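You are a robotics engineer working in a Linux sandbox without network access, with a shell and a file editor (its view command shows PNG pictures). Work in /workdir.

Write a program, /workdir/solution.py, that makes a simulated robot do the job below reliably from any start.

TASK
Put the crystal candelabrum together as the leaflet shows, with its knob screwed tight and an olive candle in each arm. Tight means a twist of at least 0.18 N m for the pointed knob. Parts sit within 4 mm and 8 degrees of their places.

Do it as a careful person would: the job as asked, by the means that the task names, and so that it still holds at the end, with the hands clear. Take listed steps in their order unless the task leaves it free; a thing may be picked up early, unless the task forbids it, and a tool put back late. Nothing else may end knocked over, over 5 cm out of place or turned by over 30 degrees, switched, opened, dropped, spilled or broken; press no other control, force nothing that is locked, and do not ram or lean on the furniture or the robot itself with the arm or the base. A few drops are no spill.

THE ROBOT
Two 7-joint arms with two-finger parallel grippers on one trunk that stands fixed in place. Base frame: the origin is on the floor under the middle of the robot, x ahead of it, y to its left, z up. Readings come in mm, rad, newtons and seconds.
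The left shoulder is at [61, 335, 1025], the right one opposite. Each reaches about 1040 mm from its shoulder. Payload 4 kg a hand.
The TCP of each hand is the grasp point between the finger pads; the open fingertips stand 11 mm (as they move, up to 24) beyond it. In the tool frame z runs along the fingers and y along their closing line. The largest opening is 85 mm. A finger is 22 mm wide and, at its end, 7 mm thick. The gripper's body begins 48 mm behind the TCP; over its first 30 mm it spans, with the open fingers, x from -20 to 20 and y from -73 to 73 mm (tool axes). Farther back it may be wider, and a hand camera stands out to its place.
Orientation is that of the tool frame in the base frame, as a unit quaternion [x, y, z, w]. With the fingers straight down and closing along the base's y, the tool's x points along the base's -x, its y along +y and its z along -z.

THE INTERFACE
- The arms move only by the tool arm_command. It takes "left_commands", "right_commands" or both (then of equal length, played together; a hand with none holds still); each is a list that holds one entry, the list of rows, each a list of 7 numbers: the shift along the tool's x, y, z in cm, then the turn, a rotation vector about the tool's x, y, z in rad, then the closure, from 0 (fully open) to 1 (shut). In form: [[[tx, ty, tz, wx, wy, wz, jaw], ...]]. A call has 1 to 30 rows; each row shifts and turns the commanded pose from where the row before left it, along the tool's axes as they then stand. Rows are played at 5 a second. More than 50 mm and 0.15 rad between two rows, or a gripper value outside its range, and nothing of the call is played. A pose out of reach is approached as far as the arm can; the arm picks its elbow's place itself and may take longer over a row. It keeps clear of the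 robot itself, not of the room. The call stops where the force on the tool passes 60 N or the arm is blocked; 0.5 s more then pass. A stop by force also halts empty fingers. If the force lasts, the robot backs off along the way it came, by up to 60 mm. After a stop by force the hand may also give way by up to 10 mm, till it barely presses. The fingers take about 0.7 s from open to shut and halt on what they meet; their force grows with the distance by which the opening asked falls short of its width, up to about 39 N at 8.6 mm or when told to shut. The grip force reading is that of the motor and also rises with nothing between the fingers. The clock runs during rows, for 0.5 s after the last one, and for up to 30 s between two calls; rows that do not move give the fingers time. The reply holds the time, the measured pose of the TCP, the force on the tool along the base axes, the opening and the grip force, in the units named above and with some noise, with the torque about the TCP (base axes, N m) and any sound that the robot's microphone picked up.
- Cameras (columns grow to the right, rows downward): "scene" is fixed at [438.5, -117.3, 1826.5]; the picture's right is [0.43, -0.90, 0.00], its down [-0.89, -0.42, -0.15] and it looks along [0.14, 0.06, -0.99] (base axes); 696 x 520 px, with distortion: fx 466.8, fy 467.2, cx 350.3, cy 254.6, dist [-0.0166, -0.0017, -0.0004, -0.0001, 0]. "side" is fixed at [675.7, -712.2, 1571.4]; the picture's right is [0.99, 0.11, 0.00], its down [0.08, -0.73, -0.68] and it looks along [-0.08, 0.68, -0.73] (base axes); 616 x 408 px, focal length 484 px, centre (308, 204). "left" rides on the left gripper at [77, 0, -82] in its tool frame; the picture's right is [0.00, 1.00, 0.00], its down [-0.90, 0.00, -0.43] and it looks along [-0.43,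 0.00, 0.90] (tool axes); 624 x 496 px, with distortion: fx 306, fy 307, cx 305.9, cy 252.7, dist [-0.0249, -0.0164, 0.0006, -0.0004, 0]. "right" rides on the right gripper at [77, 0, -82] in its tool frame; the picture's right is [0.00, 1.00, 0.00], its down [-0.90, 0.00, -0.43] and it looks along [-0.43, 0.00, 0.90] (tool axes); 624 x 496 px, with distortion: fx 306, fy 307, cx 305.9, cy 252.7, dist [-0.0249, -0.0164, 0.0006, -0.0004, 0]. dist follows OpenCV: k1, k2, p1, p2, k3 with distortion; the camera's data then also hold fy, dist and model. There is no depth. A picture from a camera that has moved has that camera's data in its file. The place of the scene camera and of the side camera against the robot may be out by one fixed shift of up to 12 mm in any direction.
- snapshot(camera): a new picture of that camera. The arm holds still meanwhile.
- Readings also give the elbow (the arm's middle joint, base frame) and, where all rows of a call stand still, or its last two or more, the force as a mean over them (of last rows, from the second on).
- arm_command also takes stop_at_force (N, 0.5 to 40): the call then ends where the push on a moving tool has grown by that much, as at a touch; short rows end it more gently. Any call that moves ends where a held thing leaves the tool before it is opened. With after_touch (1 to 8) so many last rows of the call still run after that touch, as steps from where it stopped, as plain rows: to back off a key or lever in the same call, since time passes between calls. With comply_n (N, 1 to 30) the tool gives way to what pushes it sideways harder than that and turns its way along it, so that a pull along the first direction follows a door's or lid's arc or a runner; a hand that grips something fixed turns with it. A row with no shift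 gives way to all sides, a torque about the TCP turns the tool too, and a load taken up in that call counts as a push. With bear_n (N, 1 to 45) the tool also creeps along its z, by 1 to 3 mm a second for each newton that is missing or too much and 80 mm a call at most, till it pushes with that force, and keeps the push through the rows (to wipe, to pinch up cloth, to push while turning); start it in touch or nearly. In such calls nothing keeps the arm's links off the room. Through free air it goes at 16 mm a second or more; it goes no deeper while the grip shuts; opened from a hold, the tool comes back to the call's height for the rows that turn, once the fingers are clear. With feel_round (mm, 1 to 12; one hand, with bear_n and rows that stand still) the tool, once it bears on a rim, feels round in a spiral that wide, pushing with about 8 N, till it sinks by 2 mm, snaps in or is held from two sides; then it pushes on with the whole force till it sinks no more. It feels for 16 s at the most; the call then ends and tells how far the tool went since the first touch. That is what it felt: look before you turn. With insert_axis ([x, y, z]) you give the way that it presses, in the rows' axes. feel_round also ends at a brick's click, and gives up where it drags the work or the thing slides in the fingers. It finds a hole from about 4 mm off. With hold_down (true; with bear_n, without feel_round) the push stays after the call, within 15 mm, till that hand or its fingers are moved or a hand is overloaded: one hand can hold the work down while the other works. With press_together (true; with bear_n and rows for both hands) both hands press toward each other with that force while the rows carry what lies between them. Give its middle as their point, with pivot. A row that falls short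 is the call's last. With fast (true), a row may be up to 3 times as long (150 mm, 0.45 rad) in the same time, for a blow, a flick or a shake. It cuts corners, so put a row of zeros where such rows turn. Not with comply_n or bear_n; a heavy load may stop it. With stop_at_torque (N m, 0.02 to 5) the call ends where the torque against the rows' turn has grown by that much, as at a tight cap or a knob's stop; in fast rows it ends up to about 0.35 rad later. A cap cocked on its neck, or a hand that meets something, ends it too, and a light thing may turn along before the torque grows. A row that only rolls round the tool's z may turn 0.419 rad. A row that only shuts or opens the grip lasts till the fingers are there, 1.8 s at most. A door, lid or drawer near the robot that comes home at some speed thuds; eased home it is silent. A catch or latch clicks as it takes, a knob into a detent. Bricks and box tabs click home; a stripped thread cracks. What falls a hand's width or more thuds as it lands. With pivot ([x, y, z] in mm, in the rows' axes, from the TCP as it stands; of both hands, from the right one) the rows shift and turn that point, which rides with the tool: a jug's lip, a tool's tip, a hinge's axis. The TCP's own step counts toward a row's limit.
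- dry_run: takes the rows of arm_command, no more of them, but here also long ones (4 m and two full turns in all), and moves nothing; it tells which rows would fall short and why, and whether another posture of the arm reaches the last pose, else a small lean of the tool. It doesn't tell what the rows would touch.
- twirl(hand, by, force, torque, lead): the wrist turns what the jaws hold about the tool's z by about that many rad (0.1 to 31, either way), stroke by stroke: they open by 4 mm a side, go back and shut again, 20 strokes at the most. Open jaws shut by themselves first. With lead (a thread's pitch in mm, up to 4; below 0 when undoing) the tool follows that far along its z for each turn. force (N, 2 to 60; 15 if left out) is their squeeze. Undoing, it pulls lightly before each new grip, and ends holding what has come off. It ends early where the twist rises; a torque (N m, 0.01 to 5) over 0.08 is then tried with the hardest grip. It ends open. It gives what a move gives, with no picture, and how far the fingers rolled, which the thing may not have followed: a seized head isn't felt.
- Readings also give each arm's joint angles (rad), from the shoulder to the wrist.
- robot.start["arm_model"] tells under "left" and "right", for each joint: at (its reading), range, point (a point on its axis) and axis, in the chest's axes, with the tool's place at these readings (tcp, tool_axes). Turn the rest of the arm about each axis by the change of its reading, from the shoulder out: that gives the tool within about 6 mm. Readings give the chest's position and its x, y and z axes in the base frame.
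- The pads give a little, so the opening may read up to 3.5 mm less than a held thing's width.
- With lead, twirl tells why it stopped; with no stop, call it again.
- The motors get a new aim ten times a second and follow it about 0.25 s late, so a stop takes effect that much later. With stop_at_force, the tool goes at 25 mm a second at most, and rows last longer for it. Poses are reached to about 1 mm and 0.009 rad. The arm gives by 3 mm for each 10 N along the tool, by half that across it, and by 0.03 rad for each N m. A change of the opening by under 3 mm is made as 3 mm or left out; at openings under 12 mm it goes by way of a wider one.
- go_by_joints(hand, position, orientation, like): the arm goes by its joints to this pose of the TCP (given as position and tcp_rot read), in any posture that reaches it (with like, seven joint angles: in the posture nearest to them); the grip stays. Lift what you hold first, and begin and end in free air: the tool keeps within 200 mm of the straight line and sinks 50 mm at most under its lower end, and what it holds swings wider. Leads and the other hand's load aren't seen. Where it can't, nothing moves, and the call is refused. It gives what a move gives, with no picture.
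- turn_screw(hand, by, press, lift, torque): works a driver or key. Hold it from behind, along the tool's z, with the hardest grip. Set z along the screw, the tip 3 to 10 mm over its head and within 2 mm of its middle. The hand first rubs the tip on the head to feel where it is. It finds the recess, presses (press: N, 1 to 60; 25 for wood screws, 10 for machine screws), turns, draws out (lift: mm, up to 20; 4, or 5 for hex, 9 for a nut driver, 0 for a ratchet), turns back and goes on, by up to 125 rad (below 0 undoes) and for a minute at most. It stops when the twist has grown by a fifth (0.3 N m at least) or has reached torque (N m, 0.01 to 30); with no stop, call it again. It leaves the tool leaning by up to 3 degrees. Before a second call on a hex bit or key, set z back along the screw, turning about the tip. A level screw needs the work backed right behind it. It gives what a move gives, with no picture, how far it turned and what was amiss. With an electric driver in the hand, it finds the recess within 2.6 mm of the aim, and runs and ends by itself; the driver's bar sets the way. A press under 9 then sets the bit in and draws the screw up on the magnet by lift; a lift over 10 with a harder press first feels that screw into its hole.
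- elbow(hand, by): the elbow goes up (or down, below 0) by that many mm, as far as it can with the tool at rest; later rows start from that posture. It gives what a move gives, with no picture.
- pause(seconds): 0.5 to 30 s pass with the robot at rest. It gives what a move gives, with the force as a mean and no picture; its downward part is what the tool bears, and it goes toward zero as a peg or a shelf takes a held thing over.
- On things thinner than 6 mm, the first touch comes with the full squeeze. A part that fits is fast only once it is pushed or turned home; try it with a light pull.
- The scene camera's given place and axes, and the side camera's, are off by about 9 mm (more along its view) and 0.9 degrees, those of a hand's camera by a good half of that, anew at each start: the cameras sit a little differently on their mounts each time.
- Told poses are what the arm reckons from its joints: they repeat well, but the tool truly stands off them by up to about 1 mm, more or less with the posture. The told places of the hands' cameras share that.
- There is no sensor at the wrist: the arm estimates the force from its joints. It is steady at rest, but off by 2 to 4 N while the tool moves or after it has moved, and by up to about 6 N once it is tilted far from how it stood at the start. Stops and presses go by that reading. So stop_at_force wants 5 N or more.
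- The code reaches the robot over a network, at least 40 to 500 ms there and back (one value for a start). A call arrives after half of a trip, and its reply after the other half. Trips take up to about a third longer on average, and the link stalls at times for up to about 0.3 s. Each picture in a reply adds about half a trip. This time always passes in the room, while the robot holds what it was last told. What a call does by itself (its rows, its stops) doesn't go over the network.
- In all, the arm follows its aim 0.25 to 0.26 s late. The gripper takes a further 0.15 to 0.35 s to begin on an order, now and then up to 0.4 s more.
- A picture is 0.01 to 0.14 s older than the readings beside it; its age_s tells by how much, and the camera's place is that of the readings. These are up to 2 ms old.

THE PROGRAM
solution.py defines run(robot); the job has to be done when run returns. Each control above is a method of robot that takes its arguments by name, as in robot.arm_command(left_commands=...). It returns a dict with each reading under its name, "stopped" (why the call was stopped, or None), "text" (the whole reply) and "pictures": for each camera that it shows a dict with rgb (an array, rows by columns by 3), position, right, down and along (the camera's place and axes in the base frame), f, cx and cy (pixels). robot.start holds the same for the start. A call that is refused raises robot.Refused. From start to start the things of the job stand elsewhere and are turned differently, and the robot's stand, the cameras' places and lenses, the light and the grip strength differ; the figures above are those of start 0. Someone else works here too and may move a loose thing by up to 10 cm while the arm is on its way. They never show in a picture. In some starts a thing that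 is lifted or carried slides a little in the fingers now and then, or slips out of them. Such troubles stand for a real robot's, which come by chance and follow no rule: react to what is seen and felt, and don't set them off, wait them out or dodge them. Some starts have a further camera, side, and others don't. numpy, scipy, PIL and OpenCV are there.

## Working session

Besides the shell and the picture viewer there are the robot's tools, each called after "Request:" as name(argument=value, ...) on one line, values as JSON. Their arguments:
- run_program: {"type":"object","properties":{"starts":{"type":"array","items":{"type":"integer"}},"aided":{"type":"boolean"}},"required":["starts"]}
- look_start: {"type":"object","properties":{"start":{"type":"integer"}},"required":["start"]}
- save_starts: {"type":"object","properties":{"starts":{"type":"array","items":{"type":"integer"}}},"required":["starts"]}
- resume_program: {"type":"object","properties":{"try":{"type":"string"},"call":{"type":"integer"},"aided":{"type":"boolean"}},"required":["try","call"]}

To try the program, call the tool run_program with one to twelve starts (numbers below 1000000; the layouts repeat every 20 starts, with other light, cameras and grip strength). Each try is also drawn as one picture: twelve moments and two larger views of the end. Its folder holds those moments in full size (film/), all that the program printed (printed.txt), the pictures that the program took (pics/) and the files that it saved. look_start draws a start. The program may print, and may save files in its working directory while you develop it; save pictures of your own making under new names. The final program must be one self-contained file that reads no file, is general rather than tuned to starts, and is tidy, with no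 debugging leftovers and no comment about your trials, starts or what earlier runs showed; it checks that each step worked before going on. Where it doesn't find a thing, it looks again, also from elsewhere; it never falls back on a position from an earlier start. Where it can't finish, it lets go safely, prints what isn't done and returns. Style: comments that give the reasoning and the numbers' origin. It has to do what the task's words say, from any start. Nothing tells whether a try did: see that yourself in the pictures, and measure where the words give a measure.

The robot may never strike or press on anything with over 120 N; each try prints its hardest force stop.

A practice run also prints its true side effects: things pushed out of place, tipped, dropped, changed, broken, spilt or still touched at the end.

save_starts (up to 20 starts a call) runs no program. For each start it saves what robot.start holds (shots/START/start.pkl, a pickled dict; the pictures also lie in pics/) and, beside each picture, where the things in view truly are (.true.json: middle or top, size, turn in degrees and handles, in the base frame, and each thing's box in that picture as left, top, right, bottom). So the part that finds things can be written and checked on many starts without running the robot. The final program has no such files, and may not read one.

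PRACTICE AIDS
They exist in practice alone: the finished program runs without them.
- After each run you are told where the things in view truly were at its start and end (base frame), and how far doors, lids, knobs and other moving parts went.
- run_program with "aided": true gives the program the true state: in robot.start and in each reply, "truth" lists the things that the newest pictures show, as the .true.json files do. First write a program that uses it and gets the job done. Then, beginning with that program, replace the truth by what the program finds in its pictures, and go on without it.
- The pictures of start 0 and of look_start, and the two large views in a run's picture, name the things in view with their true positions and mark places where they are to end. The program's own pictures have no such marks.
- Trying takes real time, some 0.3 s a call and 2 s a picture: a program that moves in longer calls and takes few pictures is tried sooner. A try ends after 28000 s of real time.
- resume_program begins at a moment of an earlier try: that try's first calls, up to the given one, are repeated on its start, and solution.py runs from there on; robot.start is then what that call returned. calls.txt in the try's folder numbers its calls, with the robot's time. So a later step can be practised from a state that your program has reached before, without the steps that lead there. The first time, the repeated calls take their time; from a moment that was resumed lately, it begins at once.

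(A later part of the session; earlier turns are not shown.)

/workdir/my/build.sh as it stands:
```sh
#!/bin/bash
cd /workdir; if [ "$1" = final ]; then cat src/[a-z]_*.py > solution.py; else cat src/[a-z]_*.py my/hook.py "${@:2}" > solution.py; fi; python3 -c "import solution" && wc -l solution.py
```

```bash
cd /workdir; cat src/c_hand.py src/d_find.py
```

```text
# ---------------------------------------------------------------- moving a hand

DOWN = np.diag([-1.0, 1.0, -1.0, 1.0])
WRIST = 309.5  # from the TCP back to the middle of the wrist, in the arm's model
REACH = 722.0  # from the shoulder to the middle of the wrist: 735 mm with the elbow straight


class Mishap(Exception):
    """A step went wrong in a way that a new look and another attempt may mend."""


def tool_pose(xyz, yaw, tilt=0.0, lean=0.0):
    """Fingers down. At yaw 0 the camera is on the robot's side; a positive tilt raises it."""
    return pose(xyz, yaw, tilt, lean) @ DOWN


def tool_angles(T):
    """Yaw, tilt and lean of a pose of the tool."""
    return np.degrees([np.arctan2(-T[1, 0], -T[0, 0]), np.arcsin(np.clip(T[2, 0], -1, 1)),
                       np.arctan2(T[2, 1], -T[2, 2])])


class Hand:
    def __init__(self, robot, side):
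        self.robot, self.side, self.sign = robot, side, 1 if side == "left" else -1
        self.shoulder = np.add(robot.start["chest position"], (61, 335 * self.sign, 0))
        self.offset = np.zeros(3)  # makes both arms' readings agree at the base; they differ by a millimetre or two
        self.read(robot.start)
        self.asked_gap = FULL_GAP
        self.mount = self.told_mount = inverse(self.at) @ camera_pose(robot.start["pictures"][side])
        self.calibrated = False

    def read(self, reply):
        def own(name):
            return reply[f"{self.side}_{name}"]

        self.at = pose(own("position") + self.offset)
        self.at[:3, :3] = Rotation.from_quat(own("tcp_rot")).as_matrix()
        self.gap, self.torque = own("finger_gap"), np.array(own("wrist_torque"))
        # The last joint turns by less than a full circle, so its reading tells which way round the hand is wound.
        forearm = heading(self.at[:3, 3] - WRIST * self.at[:3, 2] - own("elbow"))
        self.winding = forearm + self.sign * (180 - np.degrees(own("joint angles")[6]))
        return reply["stopped"]

    def look(self):
        view = View(self, self.robot.snapshot(camera=self.side)["pictures"][self.side])
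        self.at = view.tool.copy()  # the camera's axes are told more finely than the tool's
        return view

    def extension(self, T):
        return np.linalg.norm(T[:3, 3] - WRIST * T[:3, 2] - self.shoulder)

    def mid_yaw(self, T):
        """The yaw at which the last joint is in the middle of its range, near this pose."""
        return heading(T[:3, 3] - WRIST * T[:3, 2] - self.shoulder) + self.sign * 175

    def angles(self, T):
        """Yaw, tilt and lean, with the yaw counted the way that the last joint can get there."""
        yaw, tilt, lean = tool_angles(T)
        middle = self.winding if T is self.at else self.mid_yaw(T)
        return np.array([middle + wrap(yaw - middle), tilt, lean])

    def strain(self, T):
        """0 for a pose that is easy to take, more near the arm's limits, and infinite beyond them."""
        reach, twist = self.extension(T), abs(self.angles(T)[0] - self.mid_yaw(T))
        if reach > REACH or twist > 155:
            return np.inf
        across = -self.sign * T[1, 3]  # far over on the other side it comes near the parked hand
        return 3 * (ramp(reach, REACH - 35, REACH) + ramp(twist, 125, 155) + ramp(across, 100, 220))

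    def eased(self, T):
        """The pose, leaning toward the shoulder as far as it takes to keep the wrist within reach."""
        axis = np.cross(UP, self.shoulder - T[:3, 3])
        nudge = about(T[:3, 3], step([0, 0, 0, *0.5 * axis / np.linalg.norm(axis)]))
        for _ in range(30):
            if self.extension(T) < REACH + 4:
                break
            T = nudge @ T
        return T

    def between(self, start, end, stride, turn=8.0):
        """Poses that lead from start to end in steps of about so many mm and degrees."""
        a, b = (np.r_[T[:3, 3], self.angles(T)] for T in (start, end))
        if abs(wrap(b[3] - a[3])) < 10:  # a small correction never goes the long way round
            b[3] = a[3] + wrap(b[3] - a[3])
        count = int(np.ceil(max(np.linalg.norm(b[:3] - a[:3]) / stride, np.linalg.norm(b[3:] - a[3:]) / turn, 1)))
        return [self.eased(tool_pose(q[:3], *q[3:])) for q in np.linspace(a, b, count + 1)[1:]]

    def rows(self, poses, longest=1.0):
        """Rows from the measured pose through these poses. A row may be 50 mm and 0.15 rad long."""
        rows, closure = [], float(np.clip(1 - self.asked_gap / FULL_GAP, 0, 1))
        for change in (inverse(a) @ b for a, b in zip([self.at] + poses, poses)):
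            shift, turn = change[:3, 3], Rotation.from_matrix(change[:3, :3]).as_rotvec()
            count = 1 + int(max(np.linalg.norm(shift) / 49, np.linalg.norm(turn) / 0.148) / longest)
            for k in range(count):
                turned_shift = Rotation.from_rotvec(-turn * k / count).apply(shift)
                rows.append([*(np.r_[turned_shift / 10, turn] / count).tolist(), closure])
        return rows

    def play(self, poses, **options):
        """Goes through the poses; returns why the robot stopped on the way, if it did."""
        rows = self.rows(poses)
        for i in range(0, len(rows), 30):
            stopped = self.read(self.robot.arm_command(**{f"{self.side}_commands": [rows[i:i + 30]]}, **options))
            if stopped:
                return stopped
        return None

    def move(self, *corners, stride=45.0):
        """Goes through free air by way of these poses. A row of rest at each keeps the arm from cutting the corner."""
        for _ in range(2):
            poses = []
            for start, end in zip((self.at, *corners), corners):
                poses += self.between(start, end, stride)
                poses.append(poses[-1])
            stopped = self.play(poses + poses[-1:])
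            error = inverse(poses[-1]) @ self.at
            distance = np.linalg.norm(error[:3, 3])
            if not stopped and distance < 5 and np.trace(error[:3, :3]) > 2.995:  # 4 degrees
                return
            if stopped or distance > 30:
                break
            corners = corners[-1:]
        raise Mishap(stopped or f"the {self.side} hand fell short of its aim by {distance:.0f} mm")

    def can_pass(self, corners):
        poses = [T for a, b in zip((self.at, *corners), corners) for T in self.between(a, b, 200, 50)]
        rows = self.rows(poses, longest=np.inf)[:30]
        return "short" not in self.robot.dry_run(**{f"{self.side}_commands": [rows]})["text"]

    def push(self, poses, force):
        """Goes through the poses; tells whether a touch with this force ended the way."""
        stopped = self.play(poses, stop_at_force=force)
        if stopped and "left the tool" in stopped:
            raise Mishap(stopped)
        return bool(stopped)

    def feel(self, axis):
        """Presses along the axis and feels round for the way in."""
        self.play([self.at] * 2, bear_n=8, feel_round=3, insert_axis=(axis @ self.at[:3, :3]).tolist())

    def grip(self, gap):
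        self.asked_gap = gap
        self.play([self.at])
        self.play([self.at])

    def holds(self, kind):
        return self.asked_gap == 0 and abs(self.gap - kind.width) < 3.5


# ---------------------------------------------------------------- finding things

CELL = 3.0  # mm, of the grids on which things are searched
USUAL_FILL = {BRASS: 0.55, OLIVE: 0.43, GLASS: 0.28}  # what a part's pattern scores on the part itself
LEVELS = np.arange(3.0, 125, 7)  # heights over the mat at which colours are collected


@dataclass(eq=False)
class Thing:
    kind: Kind
    at: np.ndarray
    score: float = 1.0  # how clearly it was seen; 1 is usual

    @property
    def middle(self):
        return apply(self.at, self.kind.shape.middle)

    @property
    def solid(self):
        return self.kind.shape, self.at

    @property
    def on_stand(self):
        return self.kind.stand is not None and self.at[2, 2] > 0.8


def colour_grid(views, points):
    """The colours at these points in space, averaged over the pictures that show them."""
    total, seen = 0, 0
    for view in views:
        uv = view.project(points)
        total = total + np.concatenate([sample(view.colours[..., :3], uv), sample(view.colours[..., 3:], uv)], -1)
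        seen = seen + sample(view.free, uv)
    return total / np.maximum(seen, min(2, len(views)))[..., None]


def turned(pattern, yaw):
    middle = (len(pattern) - 1) / 2
    return cv2.warpAffine(pattern, cv2.getRotationMatrix2D((middle, middle), yaw, 1), pattern.shape)


def correlate(layers, patterns, yaw):
    return sum(cv2.filter2D(layer, -1, turned(pattern, yaw), borderType=cv2.BORDER_CONSTANT)
               for layer, pattern in zip(layers, patterns))


def find_base(views):
    """The rough pose of the base: a brass disc on a pale square on blue, at the height where all pictures agree."""
    xs, ys, offsets = np.arange(350, 1000, 5.0), np.arange(-550, 550, 5.0), np.arange(-100, 101, 5.0)
    cells = lattice(offsets, offsets)
    radius, side = np.linalg.norm(cells, axis=2), abs(cells).max(axis=2)
    patterns = [(m / m.sum() / 3).astype(np.float32) for m in (radius < 44, (radius > 47) & (side < 55),
                                                               (side > 57) & (side < 70))]
    best = 0.6, None  # the leaflet's drawings and the like reach 0.45
    for z in np.arange(600, 950, 5.0):
        colours = colour_grid(views, lattice(xs, ys, [z])[:, :, 0])
        for yaw in range(-45, 45, 10):
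            score = correlate([colours[..., c] for c in (BRASS, PALE, BLUE)], patterns, yaw)
            i, j = np.unravel_index(score.argmax(), score.shape)
            if score[i, j] > best[0]:
                best = score[i, j], pose((xs[i], ys[j], z - 18), yaw)
    return best[1]


@cache
def patterns_of(kind, rest):
    """For each of LEVELS that the part reaches: plus where it is, minus in a shell round it."""
    T = kind.rest(rest)
    corners = apply(T, kind.shape.corners)
    cells = np.ceil((np.linalg.norm(corners[:, :2], axis=1).max() + 10) / CELL)
    offsets = np.arange(-cells, cells + 1) * CELL
    points = lattice(offsets, offsets, LEVELS[LEVELS < corners[:, 2].max() + 1])
    depth = kind.shape.depth(apply(inverse(T), points.reshape(-1, 3))).reshape(points.shape[:3])
    inside, shell = depth > -2, (depth < -4) & (depth > -10)
    if kind is RING:  # only its rim shows
        radius = np.linalg.norm(points[..., :2], axis=-1)
        inside, shell = abs(radius - 21) < 4.5, abs(radius - 31) < 3.5
    inside, shell = (m / np.maximum(m.sum(axis=(0, 1)), 8) for m in (inside, shell))  # thin levels count as well
    return (inside / inside.sum() - shell / shell.sum()).astype(np.float32).transpose(2, 0, 1)


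def edge_scores(views, shape, T, behind=(), shifts=np.zeros((1, 3))):
    """How well the pictures show the shape's edges when it stands at T plus each of these small shifts."""
    total, count = np.zeros(len(shifts)), 0
    middle = apply(T, shape.middle)
    for view in views:
        _, uv, normals, weight = view.edges(shape, inverse(view.camera) @ T, behind)
        moves = view.project(middle + shifts) - view.project(middle)
        if len(uv):
            total += view.edge_match(uv + moves[:, None], normals, shape.colour) @ weight
            count += weight.sum()
    return total / max(count, 30)


def refine(views, shape, T, spread, frame, behind=()):
    """The pose near T at which the shape fits the pictures. It may shift along and turn about the frame's axes."""
    def moved(x):
        return frame @ step(x) @ inverse(frame) @ T

    items = [(v, shape, lambda x, to=inverse(v.camera): to @ moved(x), behind, True) for v in views]
    return moved(fit_edges(items, spread, (4, 3, 2, 2)))


def locate(views, shape, T, within, turn, spread, behind=()):
    """The shape's pose and edge score in the pictures, looked for within so many mm and degrees of T."""
    offsets = np.arange(-within, within + 0.1, 1.5)
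    shifts = lattice(offsets, offsets, [0.0]).reshape(-1, 3)
    best = -np.inf, T
    for yaw in np.linspace(-turn, turn, 1 + 2 * int(np.ceil(turn / 5))):
        trial = about(apply(T, shape.middle), pose(yaw=yaw)) @ T
        scores = edge_scores(views, shape, trial, behind, shifts)
        if scores.max() > best[0]:
            best = scores.max(), shifted(trial, shifts[scores.argmax()])
    T = refine(views, shape, best[1], spread, pose(T[:3, 3]), behind)
    return T, edge_scores(views, shape, T, behind)[0]


def locate_loose(views, kind, T, behind=(), within=6):
    """A loose part near T. One that lies on its side may rest on something, and a candle may lean in its block."""
    fallen = T[2, 2] < 0.8
    lean = 2.0 if fallen or kind is CANDLE else 0.0
    turn = 8 if fallen or kind.period > 45 else 0 if kind is CANDLE else kind.period / 2
    at, score = locate(views, kind.shape, T, within, turn, [2, 2, 2 * fallen, lean, lean, 3 * bool(turn)], behind)
    return Thing(kind, at, score / kind.sharpness)


def calibrate(hand, views, base):
    """Fits the camera's mount and the base's pose together to pictures of the base from several sides.

    The told mount is off by up to 13 mm and 1 degree. A second round adds the finger pads, in the pictures where
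    the light falls on their sides; that ties the camera to the fingertips within about 0.3 mm."""
    for reaches in ((16, 12, 8, 5, 3), (8, 5, 3, 2, 2)):
        def mount(x, start=hand.mount):
            return start @ step(x[:6])

        def standing(x, start=base):
            return start @ step([*x[6:9], 0, 0, x[9]])

        items = [(v, BASE, lambda x, v=v: inverse(v.tool @ mount(x)) @ standing(x), (), True) for v in views]
        if hand.calibrated:
            items += [(v, PadSides(v.gap), lambda x: inverse(mount(x)), (), False)
                      for v in views if tool_angles(v.tool)[1] > 15]
        x = fit_edges(items, [5, 5, 8, 1, 1, 1, 10, 10, 10, 5], reaches)
        hand.mount, base, hand.calibrated = mount(x), standing(x), True
        for view in views:
            view.forget()
    if edge_scores(views, BASE, base)[0] < 0.55:  # a good fit scores 0.8
        raise Mishap(f"the {hand.side} camera's pictures of the base do not agree")
    return base


def find_mat(views, base):
    """The outline of the blue mat on which the base stands."""
    offsets = np.arange(-600, 600, 5.0)
    cells = lattice(base[0, 3] + offsets, base[1, 3] + offsets, [base[2, 3]])[:, :, 0]
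    labels, _ = ndimage.label(colour_grid(views, cells)[..., BLUE] > 0.45)
    near = labels[(np.linalg.norm(cells - base[:3, 3], axis=2) < 130) & (labels > 0)]
    points = cells[labels == np.bincount(near).argmax()][:, :2]
    return points[ConvexHull(points).vertices]


def closest(views, point, count):
    """The nearest pictures that show this point."""
    showing = [v for v in views if sample(v.free, v.project(point)[None])[0] > 0.5]
    return sorted(showing, key=lambda v: np.linalg.norm(v.camera[:3, 3] - point))[:count]


def overlap(shape, T, others):
    """Whether a good part of the shape lies inside the others, given as (shape, pose)."""
    points = apply(T, shape.filling)
    inside = np.zeros(len(points), bool)
    for other, at in others:
        if np.linalg.norm(at[:2, 3] - T[:2, 3]) < 200:
            inside |= other.depth(apply(inverse(at), points)) > -1
    return inside.mean() > 0.2


class Search:
    """Looks for loose parts in an area of the table, given as a convex outline."""

    def __init__(self, views, outline, level):
        self.views, self.level = views, level
        low, high = outline.min(axis=0), outline.max(axis=0)
        self.xs, self.ys = (np.arange(a - 60, b + 60, CELL) for a, b in zip(low, high))
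        self.grid = colour_grid(views, lattice(self.xs, self.ys, level + LEVELS))
        self.area = np.zeros(self.grid.shape[:2], np.uint8)
        cv2.fillConvexPoly(self.area, ((outline - low + 60) / CELL)[:, ::-1].round().astype(np.int32), 1)

    def candidates(self, kind, rest, count):
        """Poses at which the part's colour fills its shape best."""
        T = kind.rest(rest)
        yaws = np.arange(0, 360 if rest else kind.period if kind.period > 45 else 1, 10)
        layers = np.ascontiguousarray(self.grid[..., kind.colour].transpose(2, 0, 1))
        scores = np.array([correlate(layers, patterns_of(kind, rest), yaw) for yaw in yaws])
        best = scores.max(axis=0) * self.area
        peaks = np.argwhere((best == cv2.dilate(best, disc(4))) & (best > 0.08))
        for i, j in sorted(peaks, key=lambda p: -best[tuple(p)])[:count]:
            yield best[i, j], pose((self.xs[i], self.ys[j], self.level), yaws[scores[:, i, j].argmax()]) @ T

    def find(self, wanted, taken, stands, fallen):
        """Loose parts, as many of each kind as wanted at most, and the stands: those known and any more.

        The best matches are taken first, and no other may overlap them or what is taken already. Parts on stands
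        come before the rest, so that their wooden blocks are not mistaken for brass."""
        found, stands = [], list(stands)
        for kind in (k for k in wanted if wanted[k]):
            others = taken if kind.stand else taken + stands
            for rest in range(1 + len(kind.fallen) * fallen):
                trials = [c for c in self.candidates(kind, rest, 30) if not overlap(kind.shape, c[1], others)]
                for filled, T in trials[:wanted[kind] + 5]:
                    views = closest(self.views, apply(T, kind.shape.middle), 4)
                    if len(views) > 1:  # one picture alone doesn't tell how far away a thing is
                        found.append(locate_loose(views, kind, T))
                        found[-1].score *= filled / USUAL_FILL[kind.colour]
        things = []
        for thing in sorted(found, key=lambda t: (not (t.on_stand and t.score > 0.7), -t.score)):
            others = taken + [t.solid for t in things] + ([] if thing.on_stand else stands)
            if (thing.score > 0.45 and sum(t.kind is thing.kind for t in things) < wanted[thing.kind]
                    and not overlap(*thing.solid, others)):
                things.append(thing)
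                stand = thing.kind.stand, pose((*thing.at[:2, 3], self.level))
                if thing.on_stand and not overlap(*stand, stands):
                    stands.append(stand)
        return things, stands
```

```bash
cd /workdir; cat src/e_plan.py src/f_bench.py
```

```text
# ---------------------------------------------------------------- planning

class Relief:
    """A map of how high things stand on the table. The hand comes and goes from straight above, so this is all that
    it needs to keep clear of them."""

    CORNER, PITCH, SIZE = np.array([200.0, -700.0]), 2.0, (500, 700)

    def __init__(self, solids, level, mat):
        heights = np.zeros(self.SIZE, np.float32)
        pieces = [apply(at, solid) for shape, at in solids for solid in shape.solids]
        for piece in sorted(pieces, key=lambda p: p[:, 2].max()):
            cv2.fillConvexPoly(heights, cv2.convexHull(self.cells(piece)[:, ::-1].copy()), piece[:, 2].max() - level)
        # The leaflet leans back from just behind the mat.
        behind = self.CORNER[0] + self.PITCH * np.arange(self.SIZE[0]) - mat[:, 0].max() - 15
        heights = np.maximum(heights, np.clip(2.5 * behind, 0, 350)[:, None].astype(np.float32))
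        self.widened = {margin: level + cv2.dilate(heights + (heights > 0) * np.float32(min(margin / 2, 5)),
                                                   disc(margin / self.PITCH)) for margin in (2, 8, 14, 22)}

    def cells(self, points):
        cells = ((points[:, :2] - self.CORNER) / self.PITCH).round().astype(np.int32)
        return np.clip(cells, 0, np.array(self.SIZE, np.int32) - 1)

    def lift(self, points, margin):
        """How far the points would have to rise to be clear of everything, with this margin to the sides."""
        return (self.widened[margin][tuple(self.cells(points).T)] - points[:, 2]).max()

    def crowding(self, T, kind):
        """0 where the hand has room to open and shut on such a part, more where it is tight, infinite where it hits."""
        points = apply(T, np.vstack([gripper_points(kind.opening), gripper_points(kind.width)]))
        return next((cost for margin, cost in ((14, 0), (8, 1.5), (2, 6)) if self.lift(points, margin) < -0.5), np.inf)

    def route(self, hand, start, end, load=None):
        """The corners of a way up, across and down. The load is given as points in the tool's axes."""
        points = np.vstack([gripper_points(FULL_GAP)[::2], gripper_points(CANDLE.width)[::2]]
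                           + ([] if load is None else [load]))
        height = max(T[2, 3] + self.lift(apply(T, points), 22) for T in [start] + hand.between(start, end, 20, 12))
        height += 10 if load is None else 22  # a load may slide down in the fingers
        return [shifted(T, (height - T[2, 3]) * UP) for T in (start, end) if T[2, 3] < height - 3] + [end]


def grasp_of(thing, yaw, tilt, ground):
    """The tool's pose in the part's axes: the part 12 mm beyond the TCP, near the end of the pads, but with the
    fingertips no lower than the part allows and 1.5 mm over the ground at least."""
    kind = thing.kind
    tips = box((-11, 11), (-kind.width / 2, kind.width / 2), [fingertip(kind.width)])
    grasp = tool_pose(kind.hold, yaw, tilt) @ pose((0, 0, -12))
    grasp = shifted(grasp, UP * max(0, kind.floor - apply(grasp, tips)[:, 2].min()))
    return shifted(grasp, thing.at[2, :3] * max(0, ground + 1.5 - apply(thing.at @ grasp, tips)[:, 2].min()))


def is_upright(T):
    """Whether the fingers point downward, within 52 degrees, and stand side by side."""
    return T[2, 2] < -0.61 and abs(T[2, 1]) < 0.22


@dataclass(eq=False)
class Plan:
    hand: Hand
    thing: Thing
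    grasp: np.ndarray  # the tool's pose in the part's axes
    turn: np.ndarray  # which of its like-looking turns the part gets at its place


def plans(bench, things, seat, rise, period):
    """Ways to bring one of the things to the seat from `rise` above it, the easiest first.

    Each is a hand, a pair of the part's faces, a tilt about the closing line, and a turn by some periods."""
    kind, tilts = things[0].kind, np.arange(-135, 136, 5)
    yaws = kind.flat + 90 + np.arange(0, 360, min(kind.period, 180) * (2 if kind is CANDLE else 1))
    queue, order = [], itertools.count()
    relief = bench.relief(things[0] if len(things) == 1 else None)

    @cache
    def cost_at_seat(hand, yaw, tilt):
        T = seat @ grasp_of(Thing(kind, seat), yaw, tilt, bench.level)
        cost = hand.strain(T) + hand.strain(shifted(T, rise * UP)) if is_upright(T) else np.inf
        if cost == np.inf:
            return cost
        lean = tool_angles(T)[1]
        if kind is CANDLE and seat[2, 2] > 0.8 and lean > 22:  # the camera would see the candle end-on
            cost += 30
        if kind is KNOB and abs(lean) > 1:  # it would have to be taken anew for screwing
            cost += 6
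        return cost + ((lean - kind.tilt) / 10) ** 2 + relief.crowding(T, kind)

    for hand, thing, yaw, tilt in itertools.product(bench.hands, things, yaws, tilts):
        if is_upright(thing.at @ tool_pose((0, 0, 0), yaw, tilt)):
            grasp = grasp_of(thing, yaw, tilt, bench.level)
            pick = thing.at @ grasp
            cost = hand.strain(pick) + hand.strain(shifted(pick, 100 * UP)) + 2 * (hand is not bench.busy)
            for turn in np.arange(0, 360, period) if cost < np.inf else ():
                total = cost + cost_at_seat(hand, (yaw + turn) % 360, tilt)
                if total < np.inf:
                    there = hand.angles(seat @ pose(yaw=turn) @ grasp)[0]
                    total += np.abs(np.diff([hand.angles(hand.at)[0], hand.angles(pick)[0], there])).sum() / 150
                    heapq.heappush(queue, (total, next(order), False, Plan(hand, thing, grasp, pose(yaw=turn))))
    crowding = {}
    while queue:
        cost, _, complete, plan = heapq.heappop(queue)
        if complete:
            yield plan
            continue
        if id(plan.grasp) not in crowding:
            crowding[id(plan.grasp)] = bench.relief(plan.thing).crowding(plan.thing.at @ plan.grasp, kind)
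        if crowding[id(plan.grasp)] < np.inf:
            heapq.heappush(queue, (cost + crowding[id(plan.grasp)], next(order), True, plan))


# ---------------------------------------------------------------- what is where

# Poses for looking, for the left hand; the right hand's mirror them. x, y, z, yaw, tilt.
FIRST_LOOKS = ((520, 200, 1060, 180, 30), (560, 130, 1100, 150, 45), (480, 340, 1060, 200, 20))  # from the robot
ROUND_BASE = ((15, 210, 255, 270, -20), (0, 150, 215, 225, 0), (85, 250, 255, 160, 25), (-5, 200, 255, 90, 25))
# From the middle of the mat's near edge. Together these show every spot of the hand's half three times or more.
OVER_MAT = ((-20, 110, 255, 170, 25), (-20, 300, 255, 185, 25), (150, 320, 245, 200, 10), (140, 150, 245, 165, 12))
VARIATIONS = ((0, 0, 0, 0, 0), (-25, 45, 15, 20, 0), (25, -35, -10, -20, 5), (-10, 15, 50, 0, -5))  # for further looks
PARKED = (400, 400, 1060, 100, 10)


def mirrored(hand, x, y, z, yaw, tilt):
    return tool_pose((x, hand.sign * y, z), hand.sign * yaw, tilt)


class Bench:
    """The two hands, and what they know of the things on the table."""

    def __init__(self, robot):
        self.hands = [Hand(robot, "right"), Hand(robot, "left")]
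        self.busy = None  # the hand that is over the table
        self.base = self.mat = self.level = None
        self.loose, self.placed, self.stands, self.views = [], [], [], []
        self.variations = itertools.cycle(VARIATIONS)
        self.reliefs = {}

    def solids(self, without=None):
        return [(BASE, self.base)] + self.stands + [t.solid for t in self.loose + self.placed if t is not without]

    def relief(self, without=None):
        solids = self.solids(without)
        key = b"".join(at.tobytes() for _, at in solids)
        if key not in self.reliefs:
            self.reliefs = dict(list(self.reliefs.items())[-6:]) | {key: Relief(solids, self.level, self.mat)}
        return self.reliefs[key]

    def travel(self, hand, to, load=None):
        hand.move(*([to] if self.mat is None else self.relief().route(hand, hand.at, to, load)))

    def use(self, hand):
        """Gets the other hand out of this one's way."""
        for other in self.hands:
            parked = mirrored(other, *PARKED)
            if other is not hand and np.linalg.norm(other.at[:3, 3] - parked[:3, 3]) > 20:
                self.travel(other, parked)
        self.busy = hand

    def look_from(self, hand, places, variation, origin):
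        """Pictures from those of the places that the hand can get to."""
        self.use(hand)
        hand.asked_gap, views = FULL_GAP, []
        poses = [shifted(mirrored(hand, *np.add(place, variation)), origin) for place in places]
        first, last, now = (hand.angles(T)[0] for T in (poses[0], poses[-1], hand.at))
        for T in poses[::1 if abs(first - now) < abs(last - now) else -1]:
            if self.mat is not None:
                T = shifted(T, UP * max(0, self.relief().lift(apply(T, gripper_points(FULL_GAP)), 22) + 12))
            way = [T] if self.mat is None else self.relief().route(hand, hand.at, T)
            if hand.can_pass(way):
                hand.move(*way)
                views.append(hand.look())
        return views

    def explore(self):
        """Finds the base, calibrates both cameras on it, and finds the mat and the parts."""
        for place in FIRST_LOOKS:
            for hand in self.hands:
                hand.move(mirrored(hand, *place))
                self.views.append(hand.look())
            self.base = find_base(self.views[-4:])
            if self.base is not None:
                break
        else:
            raise Mishap("the base is nowhere to be seen")
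        seen = []
        for hand in self.hands:
            for variation in VARIATIONS:
                self.views += self.look_from(hand, ROUND_BASE, variation, self.base[:3, 3])
                try:
                    seen.append(calibrate(hand, [v for v in self.views if v.hand is hand], self.base))
                    break
                except Mishap:
                    hand.mount, hand.calibrated = hand.told_mount, False
                    if variation == VARIATIONS[-1]:
                        raise
        yaws = [heading(T[:, 0]) for T in seen]
        self.base = pose((seen[0][:3, 3] + seen[1][:3, 3]) / 2, yaws[0] + wrap(yaws[1] - yaws[0], 90) / 2)
        for hand, T in zip(self.hands, seen):
            hand.offset = self.base[:3, 3] - T[:3, 3]
            hand.at = shifted(hand.at, hand.offset)
        for view in self.views:
            view.tool = shifted(view.tool, view.hand.offset)
        self.level, self.mat = self.base[2, 3], find_mat(self.views, self.base)
        self.take_stock(fallen=False)
        if any(self.missing(kind) for kind in KINDS):
            self.survey()

    def missing(self, kind):
        return kind.count - sum(t.kind is kind for t in self.loose + self.placed)

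    def take_stock(self, fallen):
        """Keeps the loose parts that still show where they were, and searches the mat for all others."""
        seen = [locate_loose(closest(self.views, t.middle, 4), t.kind, t.at, self.solids(t)) for t in self.loose]
        self.loose = [thing for thing in seen if thing.score > 0.7]
        found, self.stands = Search(self.views, self.mat, self.level).find(
            {kind: self.missing(kind) for kind in KINDS},
            [(BASE, self.base)] + [t.solid for t in self.placed + self.loose], self.stands, fallen)
        self.loose += found

    def survey(self):
        """Looks at the whole mat again, from other places than the last time."""
        variation, origin = next(self.variations), (self.mat[:, 0].min(), self.base[1, 3], self.level)
        hands = sorted(self.hands, key=lambda hand: hand is not self.busy)
        self.views = [view for hand in hands for view in self.look_from(hand, OVER_MAT, variation, origin)]
        self.take_stock(fallen=True)
```

```bash
cd /workdir; cat src/g_job.py
```

```text
# ---------------------------------------------------------------- moving one part

HOVER = 25.0  # mm between a carried part and what it goes onto, till a picture has shown whether it has slid


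@dataclass(eq=False)
class Guide:
    """What the camera sees of a place: the base, the hub or a cup."""
    shape: Shape
    at: np.ndarray
    play: float  # mm by which it may stand off
    twist: float = 0.0  # and degrees


@dataclass(eq=False)
class Slot:
    kind: Kind
    guide: Guide
    offset: np.ndarray  # the seated part's pose in the guide's axes

    @property
    def seat(self):
        return self.guide.at @ self.offset


class Carry:
    """One part on its way from the table to its place."""

    ATTEMPTS = 8

    def __init__(self, bench, plan):
        self.bench, self.plan = bench, plan
        self.hand, self.thing, self.kind = plan.hand, plan.thing, plan.thing.kind
        self.held = inverse(plan.grasp)  # the part's pose in the tool's axes
        self.taken_at = None  # the tool's pose as the fingers closed

    @property
    def part(self):
        return self.hand.at @ self.held

    @property
    def load(self):
        return apply(self.held, self.kind.shape.points)

    @property
    def slid(self):
        """How much lower the part is thought to hang than when it was taken."""
        return (self.hand.at @ inverse(self.plan.grasp) - self.part)[2, 3]

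    @property
    def away(self):
        """The level direction from the camera to the part."""
        return pose(yaw=tool_angles(self.hand.at)[0])[:3, 0]

    def tool_over(self, seat, height):
        return seat @ pose((0, 0, height)) @ self.plan.turn @ inverse(self.held)

    def over_thing(self):
        """Where the hand stops for a last look, with the fingers still clear of the part."""
        pick = self.thing.at @ self.plan.grasp
        top = apply(self.thing.at, self.kind.shape.corners)[:, 2].max()
        return shifted(pick, UP * max(50, top + 35 - pick[2, 3]))

    def is_possible(self, seat, rise):
        """Asks the robot whether the arm can go the whole way."""
        hand, relief, pick = self.hand, self.bench.relief(self.thing), self.thing.at @ self.plan.grasp
        self.bench.use(hand)
        return hand.can_pass(self.bench.relief().route(hand, hand.at, self.over_thing()) + [pick]
                             + relief.route(hand, pick, self.tool_over(seat, rise), self.load)
                             + [self.tool_over(seat, -4)])

    def take(self):
        hand, thing, kind = self.hand, self.thing, self.kind
        hand.asked_gap = kind.opening
        self.bench.travel(hand, self.over_thing())
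        view, others = hand.look(), self.bench.solids(thing)
        seen = locate_loose([view], kind, thing.at, others)
        if seen.score < 0.85:  # it may have been nudged, so that only some of its edges fit
            seen = max(seen, locate_loose([view], kind, thing.at, others, within=24), key=lambda t: t.score)
        pick = seen.at @ self.plan.grasp
        if seen.score < 0.55 or np.linalg.norm(seen.middle - thing.middle) > 8:
            self.bench.loose.remove(thing)
            raise Mishap(f"the {kind.name} is not where it was")
        thing.at = seen.at
        if hand.push(hand.between(hand.at, pick, 5), 15) and hand.at[2, 3] > pick[2, 3] + 3:
            raise Mishap(f"the fingers met something on their way to the {kind.name}")
        self.taken_at = hand.at
        hand.grip(0)
        if not hand.holds(kind):
            raise Mishap(f"the fingers closed to {hand.gap} mm, which is not the {kind.name}")
        # The pads centre the part between them and square it; along them it stays as it was seen.
        off = apply(inverse(self.taken_at) @ thing.at, kind.hold) - apply(self.held, kind.hold)
        self.held = shifted(self.held, off * (1, 0, 1))
        self.bench.loose.remove(thing)
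        hand.move(shifted(hand.at, 24 * UP), stride=8)  # gently off its pin or out of its block

    def sight_part(self, view):
        """Measures how the part sits in the fingers, and returns how well it shows there.

        It may have slid down or pitched between the pads, and an arm may have turned on its round cup; but the
        picture has to speak for that, the more clearly the larger it is."""
        if not self.hand.holds(self.kind):
            raise Mishap(f"the {self.kind.name} is no longer in the fingers")
        shape, swivels = self.kind.shape, self.kind is ARM
        frame = pose(apply(self.part, self.kind.hold), tool_angles(self.hand.at)[0])
        along = np.arange(-2, 2.1, 0.5)[:, None] * frame[:3, 0]

        def tried(slide, pitch, yaw):
            T = frame @ pose((0, 0, -slide), yaw, pitch) @ inverse(frame) @ self.part
            merit = edge_scores([view], shape, T, shifts=along) - 0.03 * np.linalg.norm(along, axis=1)
            doubt = 0.1 * bool(slide) + 0.03 * abs(pitch) + 0.005 * abs(yaw)
            return merit.max() - doubt, shifted(T, along[merit.argmax()])

        best = [0, 0, 0]
        choices = np.r_[0, 4:HOVER:2, -self.slid * (self.slid > 3)], np.arange(-4, 5), np.arange(-7, 8) * swivels
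        for i in (0, 1, 2, 0, 1):
            best = max(([*best[:i], value, *best[i + 1:]] for value in set(choices[i])), key=lambda c: tried(*c)[0])
        spread = [0.5, 0.3, 1.0 if best[0] else 0.3, 0.3, 1.0, 1.5 if swivels else 0.3]
        self.held = inverse(self.hand.at) @ refine([view], shape, tried(*best)[1], spread, frame)
        return edge_scores([view], shape, self.part)[0]

    def sight_guide(self, view, guide):
        """Measures where the guide stands. Taken from the same picture as the part, both share the camera's errors."""
        behind = [t.solid for t in self.bench.placed if not overlap(guide.shape, guide.at, [t.solid])]
        at, score = locate([view], guide.shape, guide.at, guide.play, guide.twist, [1, 1, 0, 0, 0, guide.twist / 2],
                           behind + [(self.kind.shape, self.part)])
        if score > 0.25:
            guide.at = at

    def height_over(self, seat):
        return apply(inverse(seat), self.part[:3, 3])[2]

    def approach(self, T):
        """Comes down to this pose of the tool; tells whether it got there without a touch.

        The joints lag by about 0.5 mm. So it goes in steps, all the same way and each from the pose as read, and the
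        last only shifts the tool, so that the part's underside is right even if the tool's turn is not quite."""
        hand = self.hand

        def error():
            return (T @ self.held - self.part)[:3, 3]

        for _ in range(2):
            for above in (8, 3, 0):
                aim = shifted(T, above * UP) if above else shifted(hand.at, error())
                if hand.push(hand.between(hand.at, aim, 4 if above < 8 else 6) + [aim], 10):
                    return False
            if np.linalg.norm(error()[:2]) < 0.45:
                break
        return True

    def lower(self, seat, force, end):
        """Slides the part down toward its seat till it touches; slowly where a touch is likely."""
        mouth, height, poses = self.kind.travel, self.height_over(seat), [self.hand.at]
        while height > end:
            stride = 1.0 if height > mouth - 3 else 2.0 if height < 9 else 5.0
            height -= stride
            poses.append(shifted(poses[-1], -stride * seat[:3, 2]))
        return len(poses) > 1 and self.hand.push(poses[1:], force)

    def settle(self, seat):
        """Lowers the part as far as it goes. A stop half way in may be mere friction, and gets a firmer push."""
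        for force in (6, 6, 10):
            touched = self.lower(seat, force, end=min(-5.0, self.height_over(seat) - 6))
            height = self.height_over(seat)
            if height < -8 or touched and not 2.5 < height < self.kind.travel - 3:
                return

    def is_in(self, seat):
        """Whether the part has stopped at its seat, or at least well inside even if it has not slid at all."""
        height = self.height_over(seat)
        return self.hand.holds(self.kind) and -8 < height < max(3, min(0.6 * self.kind.travel, 15) - self.slid)

    def lookout(self, seat, attempt):
        """Where the hand stops to look at the part and its place. Rings and candles stop beside their cup, as they
        would hide its mouth. Each new attempt has another background, lest an edge in it mislead twice."""
        T = self.tool_over(seat, self.kind.travel + HOVER)
        T = shifted(T, {RING: 32, CANDLE: 16}.get(self.kind, 0) * pose(yaw=tool_angles(T)[0])[:3, 0])
        T = shifted(T, 12 * (attempt > 0) * pose(yaw=tool_angles(T)[0] + 40 + 100 * attempt)[:3, 0])
        points = np.vstack([gripper_points(self.kind.width), self.load])
        return shifted(T, UP * max(0, self.bench.relief().lift(apply(T, points), 2) + 15))

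    def aim(self, seat, attempt):
        """Twice the seat itself. After that the sighting is evidently off, and the attempts go round it."""
        return seat if attempt < 2 else shifted(seat, 1.3 * self.kind.room * pose(yaw=137.5 * attempt)[:3, 0])

    def enter(self, slot, attempt):
        seat = self.aim(slot.seat, attempt)
        if self.approach(self.tool_over(seat, self.kind.travel + 3)):
            self.settle(seat)
            # Feeling round suits the firm stem only: it drags loose arms along, and twists rings in the fingers.
            if slot.guide.shape is BASE and self.height_over(seat) > 3 and (attempt or self.kind is KNOB):
                self.hand.feel(-seat[:3, 2])
                if self.height_over(seat) > 3:
                    self.settle(seat)

    def insert(self, slot):
        hand, kind, clearest = self.hand, self.kind, 0
        self.bench.travel(hand, self.lookout(slot.seat, 0), self.load)
        for attempt in range(self.ATTEMPTS):
            view = hand.look()
            clarity = self.sight_part(view)
            clearest = max(clarity, clearest)
            if clarity < 0.5 * clearest:
                raise Mishap(f"the {kind.name} has twisted in the fingers")
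            self.sight_guide(view, slot.guide)
            self.enter(slot, attempt)
            if self.is_in(slot.seat):
                return
            early = self.height_over(slot.seat) - kind.travel
            if early > 2:  # it has touched too soon, so it hangs that much lower than it seemed to
                self.held = inverse(hand.at) @ shifted(self.part, -min(early, 15) * UP)
            hand.move(shifted(hand.at, (kind.travel + 8 - self.height_over(slot.seat)) * slot.seat[:3, 2]),
                      self.lookout(slot.seat, attempt + 1), stride=10)
        raise Mishap(f"the {kind.name} does not go into its place")

    def let_go(self):
        self.hand.grip(self.kind.opening)
        top = apply(self.part, self.kind.shape.corners)[:, 2].max()
        self.hand.move(shifted(self.hand.at, UP * max(50, top + 35 - self.hand.at[2, 3])), stride=20)

    def lay_down(self, T):
        """Sets the part down on the table, with the tool at about this pose."""
        self.bench.travel(self.hand, shifted(T, (30 + self.slid) * UP), self.load)
        self.hand.push(self.hand.between(self.hand.at, shifted(T, -4 * UP), 2), 6)
        self.thing.at = self.part
        self.bench.loose.append(self.thing)
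        self.let_go()


class CandleCarry(Carry):
    """A candle has under half a millimetre of room in its cup. Where it doesn't go straight in, it goes in as by hand:
    leaning, with the low edge of its foot first, and is straightened once that is in."""

    LEAN = 8.0  # degrees; a candle would wedge in the bore at about 15

    def leaning(self, seat, ahead, height, lean):
        """The tool's pose with the candle's foot so far from the middle of the mouth, and its top leaning away."""
        T = shifted(self.tool_over(seat, self.kind.travel + height), ahead * self.away)
        return about(apply(T, self.held[:3, 3]), step([0, 0, 0, *lean * np.cross(UP, self.away)])) @ T

    def enter(self, slot, attempt):
        seat, mouth, lean = self.aim(slot.seat, attempt - 1), self.kind.travel, self.LEAN
        if attempt % 4 == 0:
            return super().enter(slot, attempt)
        if not self.approach(self.leaning(seat, -0.8, 3, lean)):
            return None
        self.lower(seat, 5, end=mouth - 5)
        touch = self.height_over(seat) - mouth
        self.hand.push([self.leaning(seat, *way) for way in (
            (0, touch - 1, lean), (1, touch - 2, lean), (1, touch - 2.5, lean), (0.7, touch - 3, 0.75 * lean),
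            (0.4, touch - 3.5, 0.5 * lean), (0.2, touch - 4, 0.25 * lean), (0, touch - 4.5, 0))], 14)
        return self.settle(seat)


# ---------------------------------------------------------------- the job

class Job:
    def __init__(self, robot):
        self.robot, self.bench = robot, Bench(robot)
        self.carry = None

    def choose(self, things, seat, rise, period):
        for plan in itertools.islice(plans(self.bench, things, seat, rise, period), 40):
            carry = (CandleCarry if plan.thing.kind is CANDLE else Carry)(self.bench, plan)
            if carry.is_possible(seat, rise):
                return carry
        return None

    def turn_over(self, things, slot):
        """Lays a fallen part down anew, where and how the hand can take it at a slant and stand it up."""
        bench, kind = self.bench, slot.kind
        for thing in (t for t in things if t.at[2, 2] < 0.8):
            spots = lattice(*[np.arange(a + 50, b - 49, 35) for a, b in zip(bench.mat.min(0), bench.mat.max(0))])
            for spot in sorted(spots.reshape(-1, 2), key=lambda p: np.linalg.norm(p - thing.middle[:2])):
                for yaw in range(0, 360, 45):
                    rest = 1 + np.argmax([T[2, :3] @ thing.at[2, :3] for T in kind.fallen])
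                    at = pose((*spot, bench.level), yaw) @ kind.rest(rest)
                    outline = apply(at, kind.shape.points) * (1, 1, 0) + (bench.level + 1) * UP
                    if bench.relief(thing).lift(outline, 22) > 0 or at[0, 2] > -0.5:
                        continue
                    if next(plans(bench, [Thing(kind, at)], slot.seat, kind.travel + HOVER, kind.period), None):
                        self.carry = self.choose([thing], at, 30, 360)
                        if self.carry:
                            self.carry.take()
                            self.carry.lay_down(at @ inverse(self.carry.held))
                            return

    def bring(self, slot):
        """Takes the handiest part of the slot's kind and seats it there."""
        kind = slot.kind
        for last in (False, True):
            things = [t for t in self.bench.loose if t.kind is kind]
            if not things:
                raise Mishap(f"no loose {kind.name} is to be seen")
            self.carry = self.choose(things, slot.seat, kind.travel + HOVER, kind.period)
            if self.carry:
                break
            if last:
                raise Mishap(f"no {kind.name} can be taken as it lies")
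            self.turn_over(things, slot)
        self.carry.take()
        self.carry.insert(slot)

    def rescue(self):
        """After a mishap: a part that is still held goes back, and the hand opens and rises."""
        carry, hand = self.carry, self.bench.busy
        self.carry = None
        if carry and hand.holds(carry.kind):
            try:
                return carry.lay_down(carry.taken_at)
            except Mishap as mishap:
                print("while putting it back:", mishap)
        if hand.asked_gap == 0:
            hand.grip(min(hand.gap + 25, FULL_GAP))
        hand.play(hand.between(hand.at, shifted(hand.at, 60 * UP), 15))

    def shows(self, views, thing):
        """Whether the pictures show this part within 3 mm of where it belongs."""
        kind, behind = thing.kind, self.bench.solids(thing)
        turn = kind.period / 2 if kind in (KNOB, RING) else 0
        at, score = locate(views, kind.shape, thing.at, 3, turn, [1, 1, 0, 0, 0, 1], behind)
        return score > 0.45 * kind.sharpness and np.linalg.norm(at[:3, 3] - thing.at[:3, 3]) < 3.5

    def tighten(self, knob):
        """Screws the knob down till it turns no further under a twist well over the 0.18 N m asked for."""
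        bench, hand = self.bench, self.bench.busy
        if not hand.holds(KNOB) or hand.at[2, 2] > -0.999:  # twirling needs the fingers straight over it
            hand.grip(KNOB.opening)
            grasps = [knob.at @ grasp_of(knob, yaw, 0, bench.level) for yaw in range(15, 360, 30)]
            grasp = min(grasps, key=lambda T: abs(hand.angles(T)[0] - hand.mid_yaw(T)))
            bench.travel(hand, shifted(grasp, 50 * UP))
            hand.push(hand.between(hand.at, grasp, 4), 10)
        for call in range(10):
            # The thread takes three calls. If there is still no end after five, the pads may be slipping at 0.3 N m.
            reply = self.robot.twirl(hand=hand.side, by=31, force=20, torque=0.3 if call < 5 else 0.22, lead=1.0)
            if "torque asked" in (hand.read(reply) or "") and abs(reply["fingers rolled"]) < 0.3:
                knob.at = pose((*knob.at[:2, 3], bench.level + 146), tool_angles(hand.at)[0] + KNOB.flat)
                return
        raise Mishap("the knob does not get tight")

    def fill(self, slot):
        """Puts a part into the slot, and returns it."""
        bench, kind, seated = self.bench, slot.kind, None
        for attempt in range(6):
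            try:
                if attempt:
                    bench.survey()
                    # A part that is nowhere else may have dropped into its place.
                    thing = seated or Thing(kind, slot.seat)
                    if bench.missing(kind) and (seated or self.shows(closest(bench.views, thing.middle, 4), thing)):
                        bench.placed.append(thing)
                        if kind is KNOB:
                            self.tighten(thing)
                        return thing
                seated = None
                self.bring(slot)
                carry, self.carry = self.carry, None
                sag = pose(pitch=2 * (kind is ARM))  # by the play of its tenon
                thing = seated = Thing(kind, slot.seat @ carry.plan.turn @ sag)
                if kind is KNOB:
                    self.tighten(thing)
                carry.let_go()
                if not self.shows([carry.hand.look()], thing):
                    raise Mishap(f"the {kind.name} does not show in its place")
                bench.placed.append(thing)
                return thing
            except (Mishap, self.robot.Refused) as mishap:
                print(f"{kind.name}: {mishap}")
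                self.rescue()
        raise Mishap(f"gave up on the {kind.name}")

    def fill_all(self, slots):
        """Fills like slots. The one farthest out comes first, while there is most choice of parts and most room."""
        parts = np.mean([t.middle for t in self.bench.loose if t.kind is slots[0].kind] or [np.zeros(3)], axis=0)
        slots = sorted(slots, key=lambda s: 2 * s.seat[0, 3] + np.linalg.norm(s.seat[:3, 3] - parts), reverse=True)
        return [self.fill(slot) for slot in slots]

    def build(self):
        self.bench.explore()
        base = Guide(BASE, self.bench.base, play=0)
        # The heights follow from the dome's top and the parts' lengths; the knob first sits 6 mm higher, on its thread.
        stack = {kind: self.fill(Slot(kind, base, pose((0, 0, height))))
                 for kind, height in ((LARGE_BEAD, 36), (HUB, 88), (SMALL_BEAD, 110), (KNOB, 152))}
        hub = Guide(HUB.shape, stack[HUB].at, play=1.5, twist=4)
        arms = self.fill_all([Slot(ARM, hub, pose(yaw=yaw) @ pose((SLOT_RADIUS, 0, 22 - ARM.travel)))
                              for yaw in (0, 90, 180, 270)])
        cups = [Guide(CUP, arm.at @ pose((CUP_RADIUS, 0, 0)), play=4.5) for arm in arms]
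        self.fill_all([Slot(RING, cup, pose((0, 0, FLANGE))) for cup in cups])
        self.fill_all([Slot(CANDLE, cup, pose((0, 0, CUP_FLOOR))) for cup in cups])


def run(robot):
    job = Job(robot)
    try:
        job.build()
        print("done: the candelabrum is together")
    except (Mishap, robot.Refused) as mishap:
        left = {kind.name: kind.count - sum(t.kind is kind for t in job.bench.placed) for kind in KINDS}
        print(f"stopped: {mishap}; not in place:", ", ".join(f"{n} {name}" for name, n in left.items() if n))
    try:
        job.bench.use(None)
    except (Mishap, robot.Refused) as mishap:
        print("while parking the hands:", mishap)
```

```bash
cd /workdir; my/build.sh dev
```

```text
1571 solution.py
```

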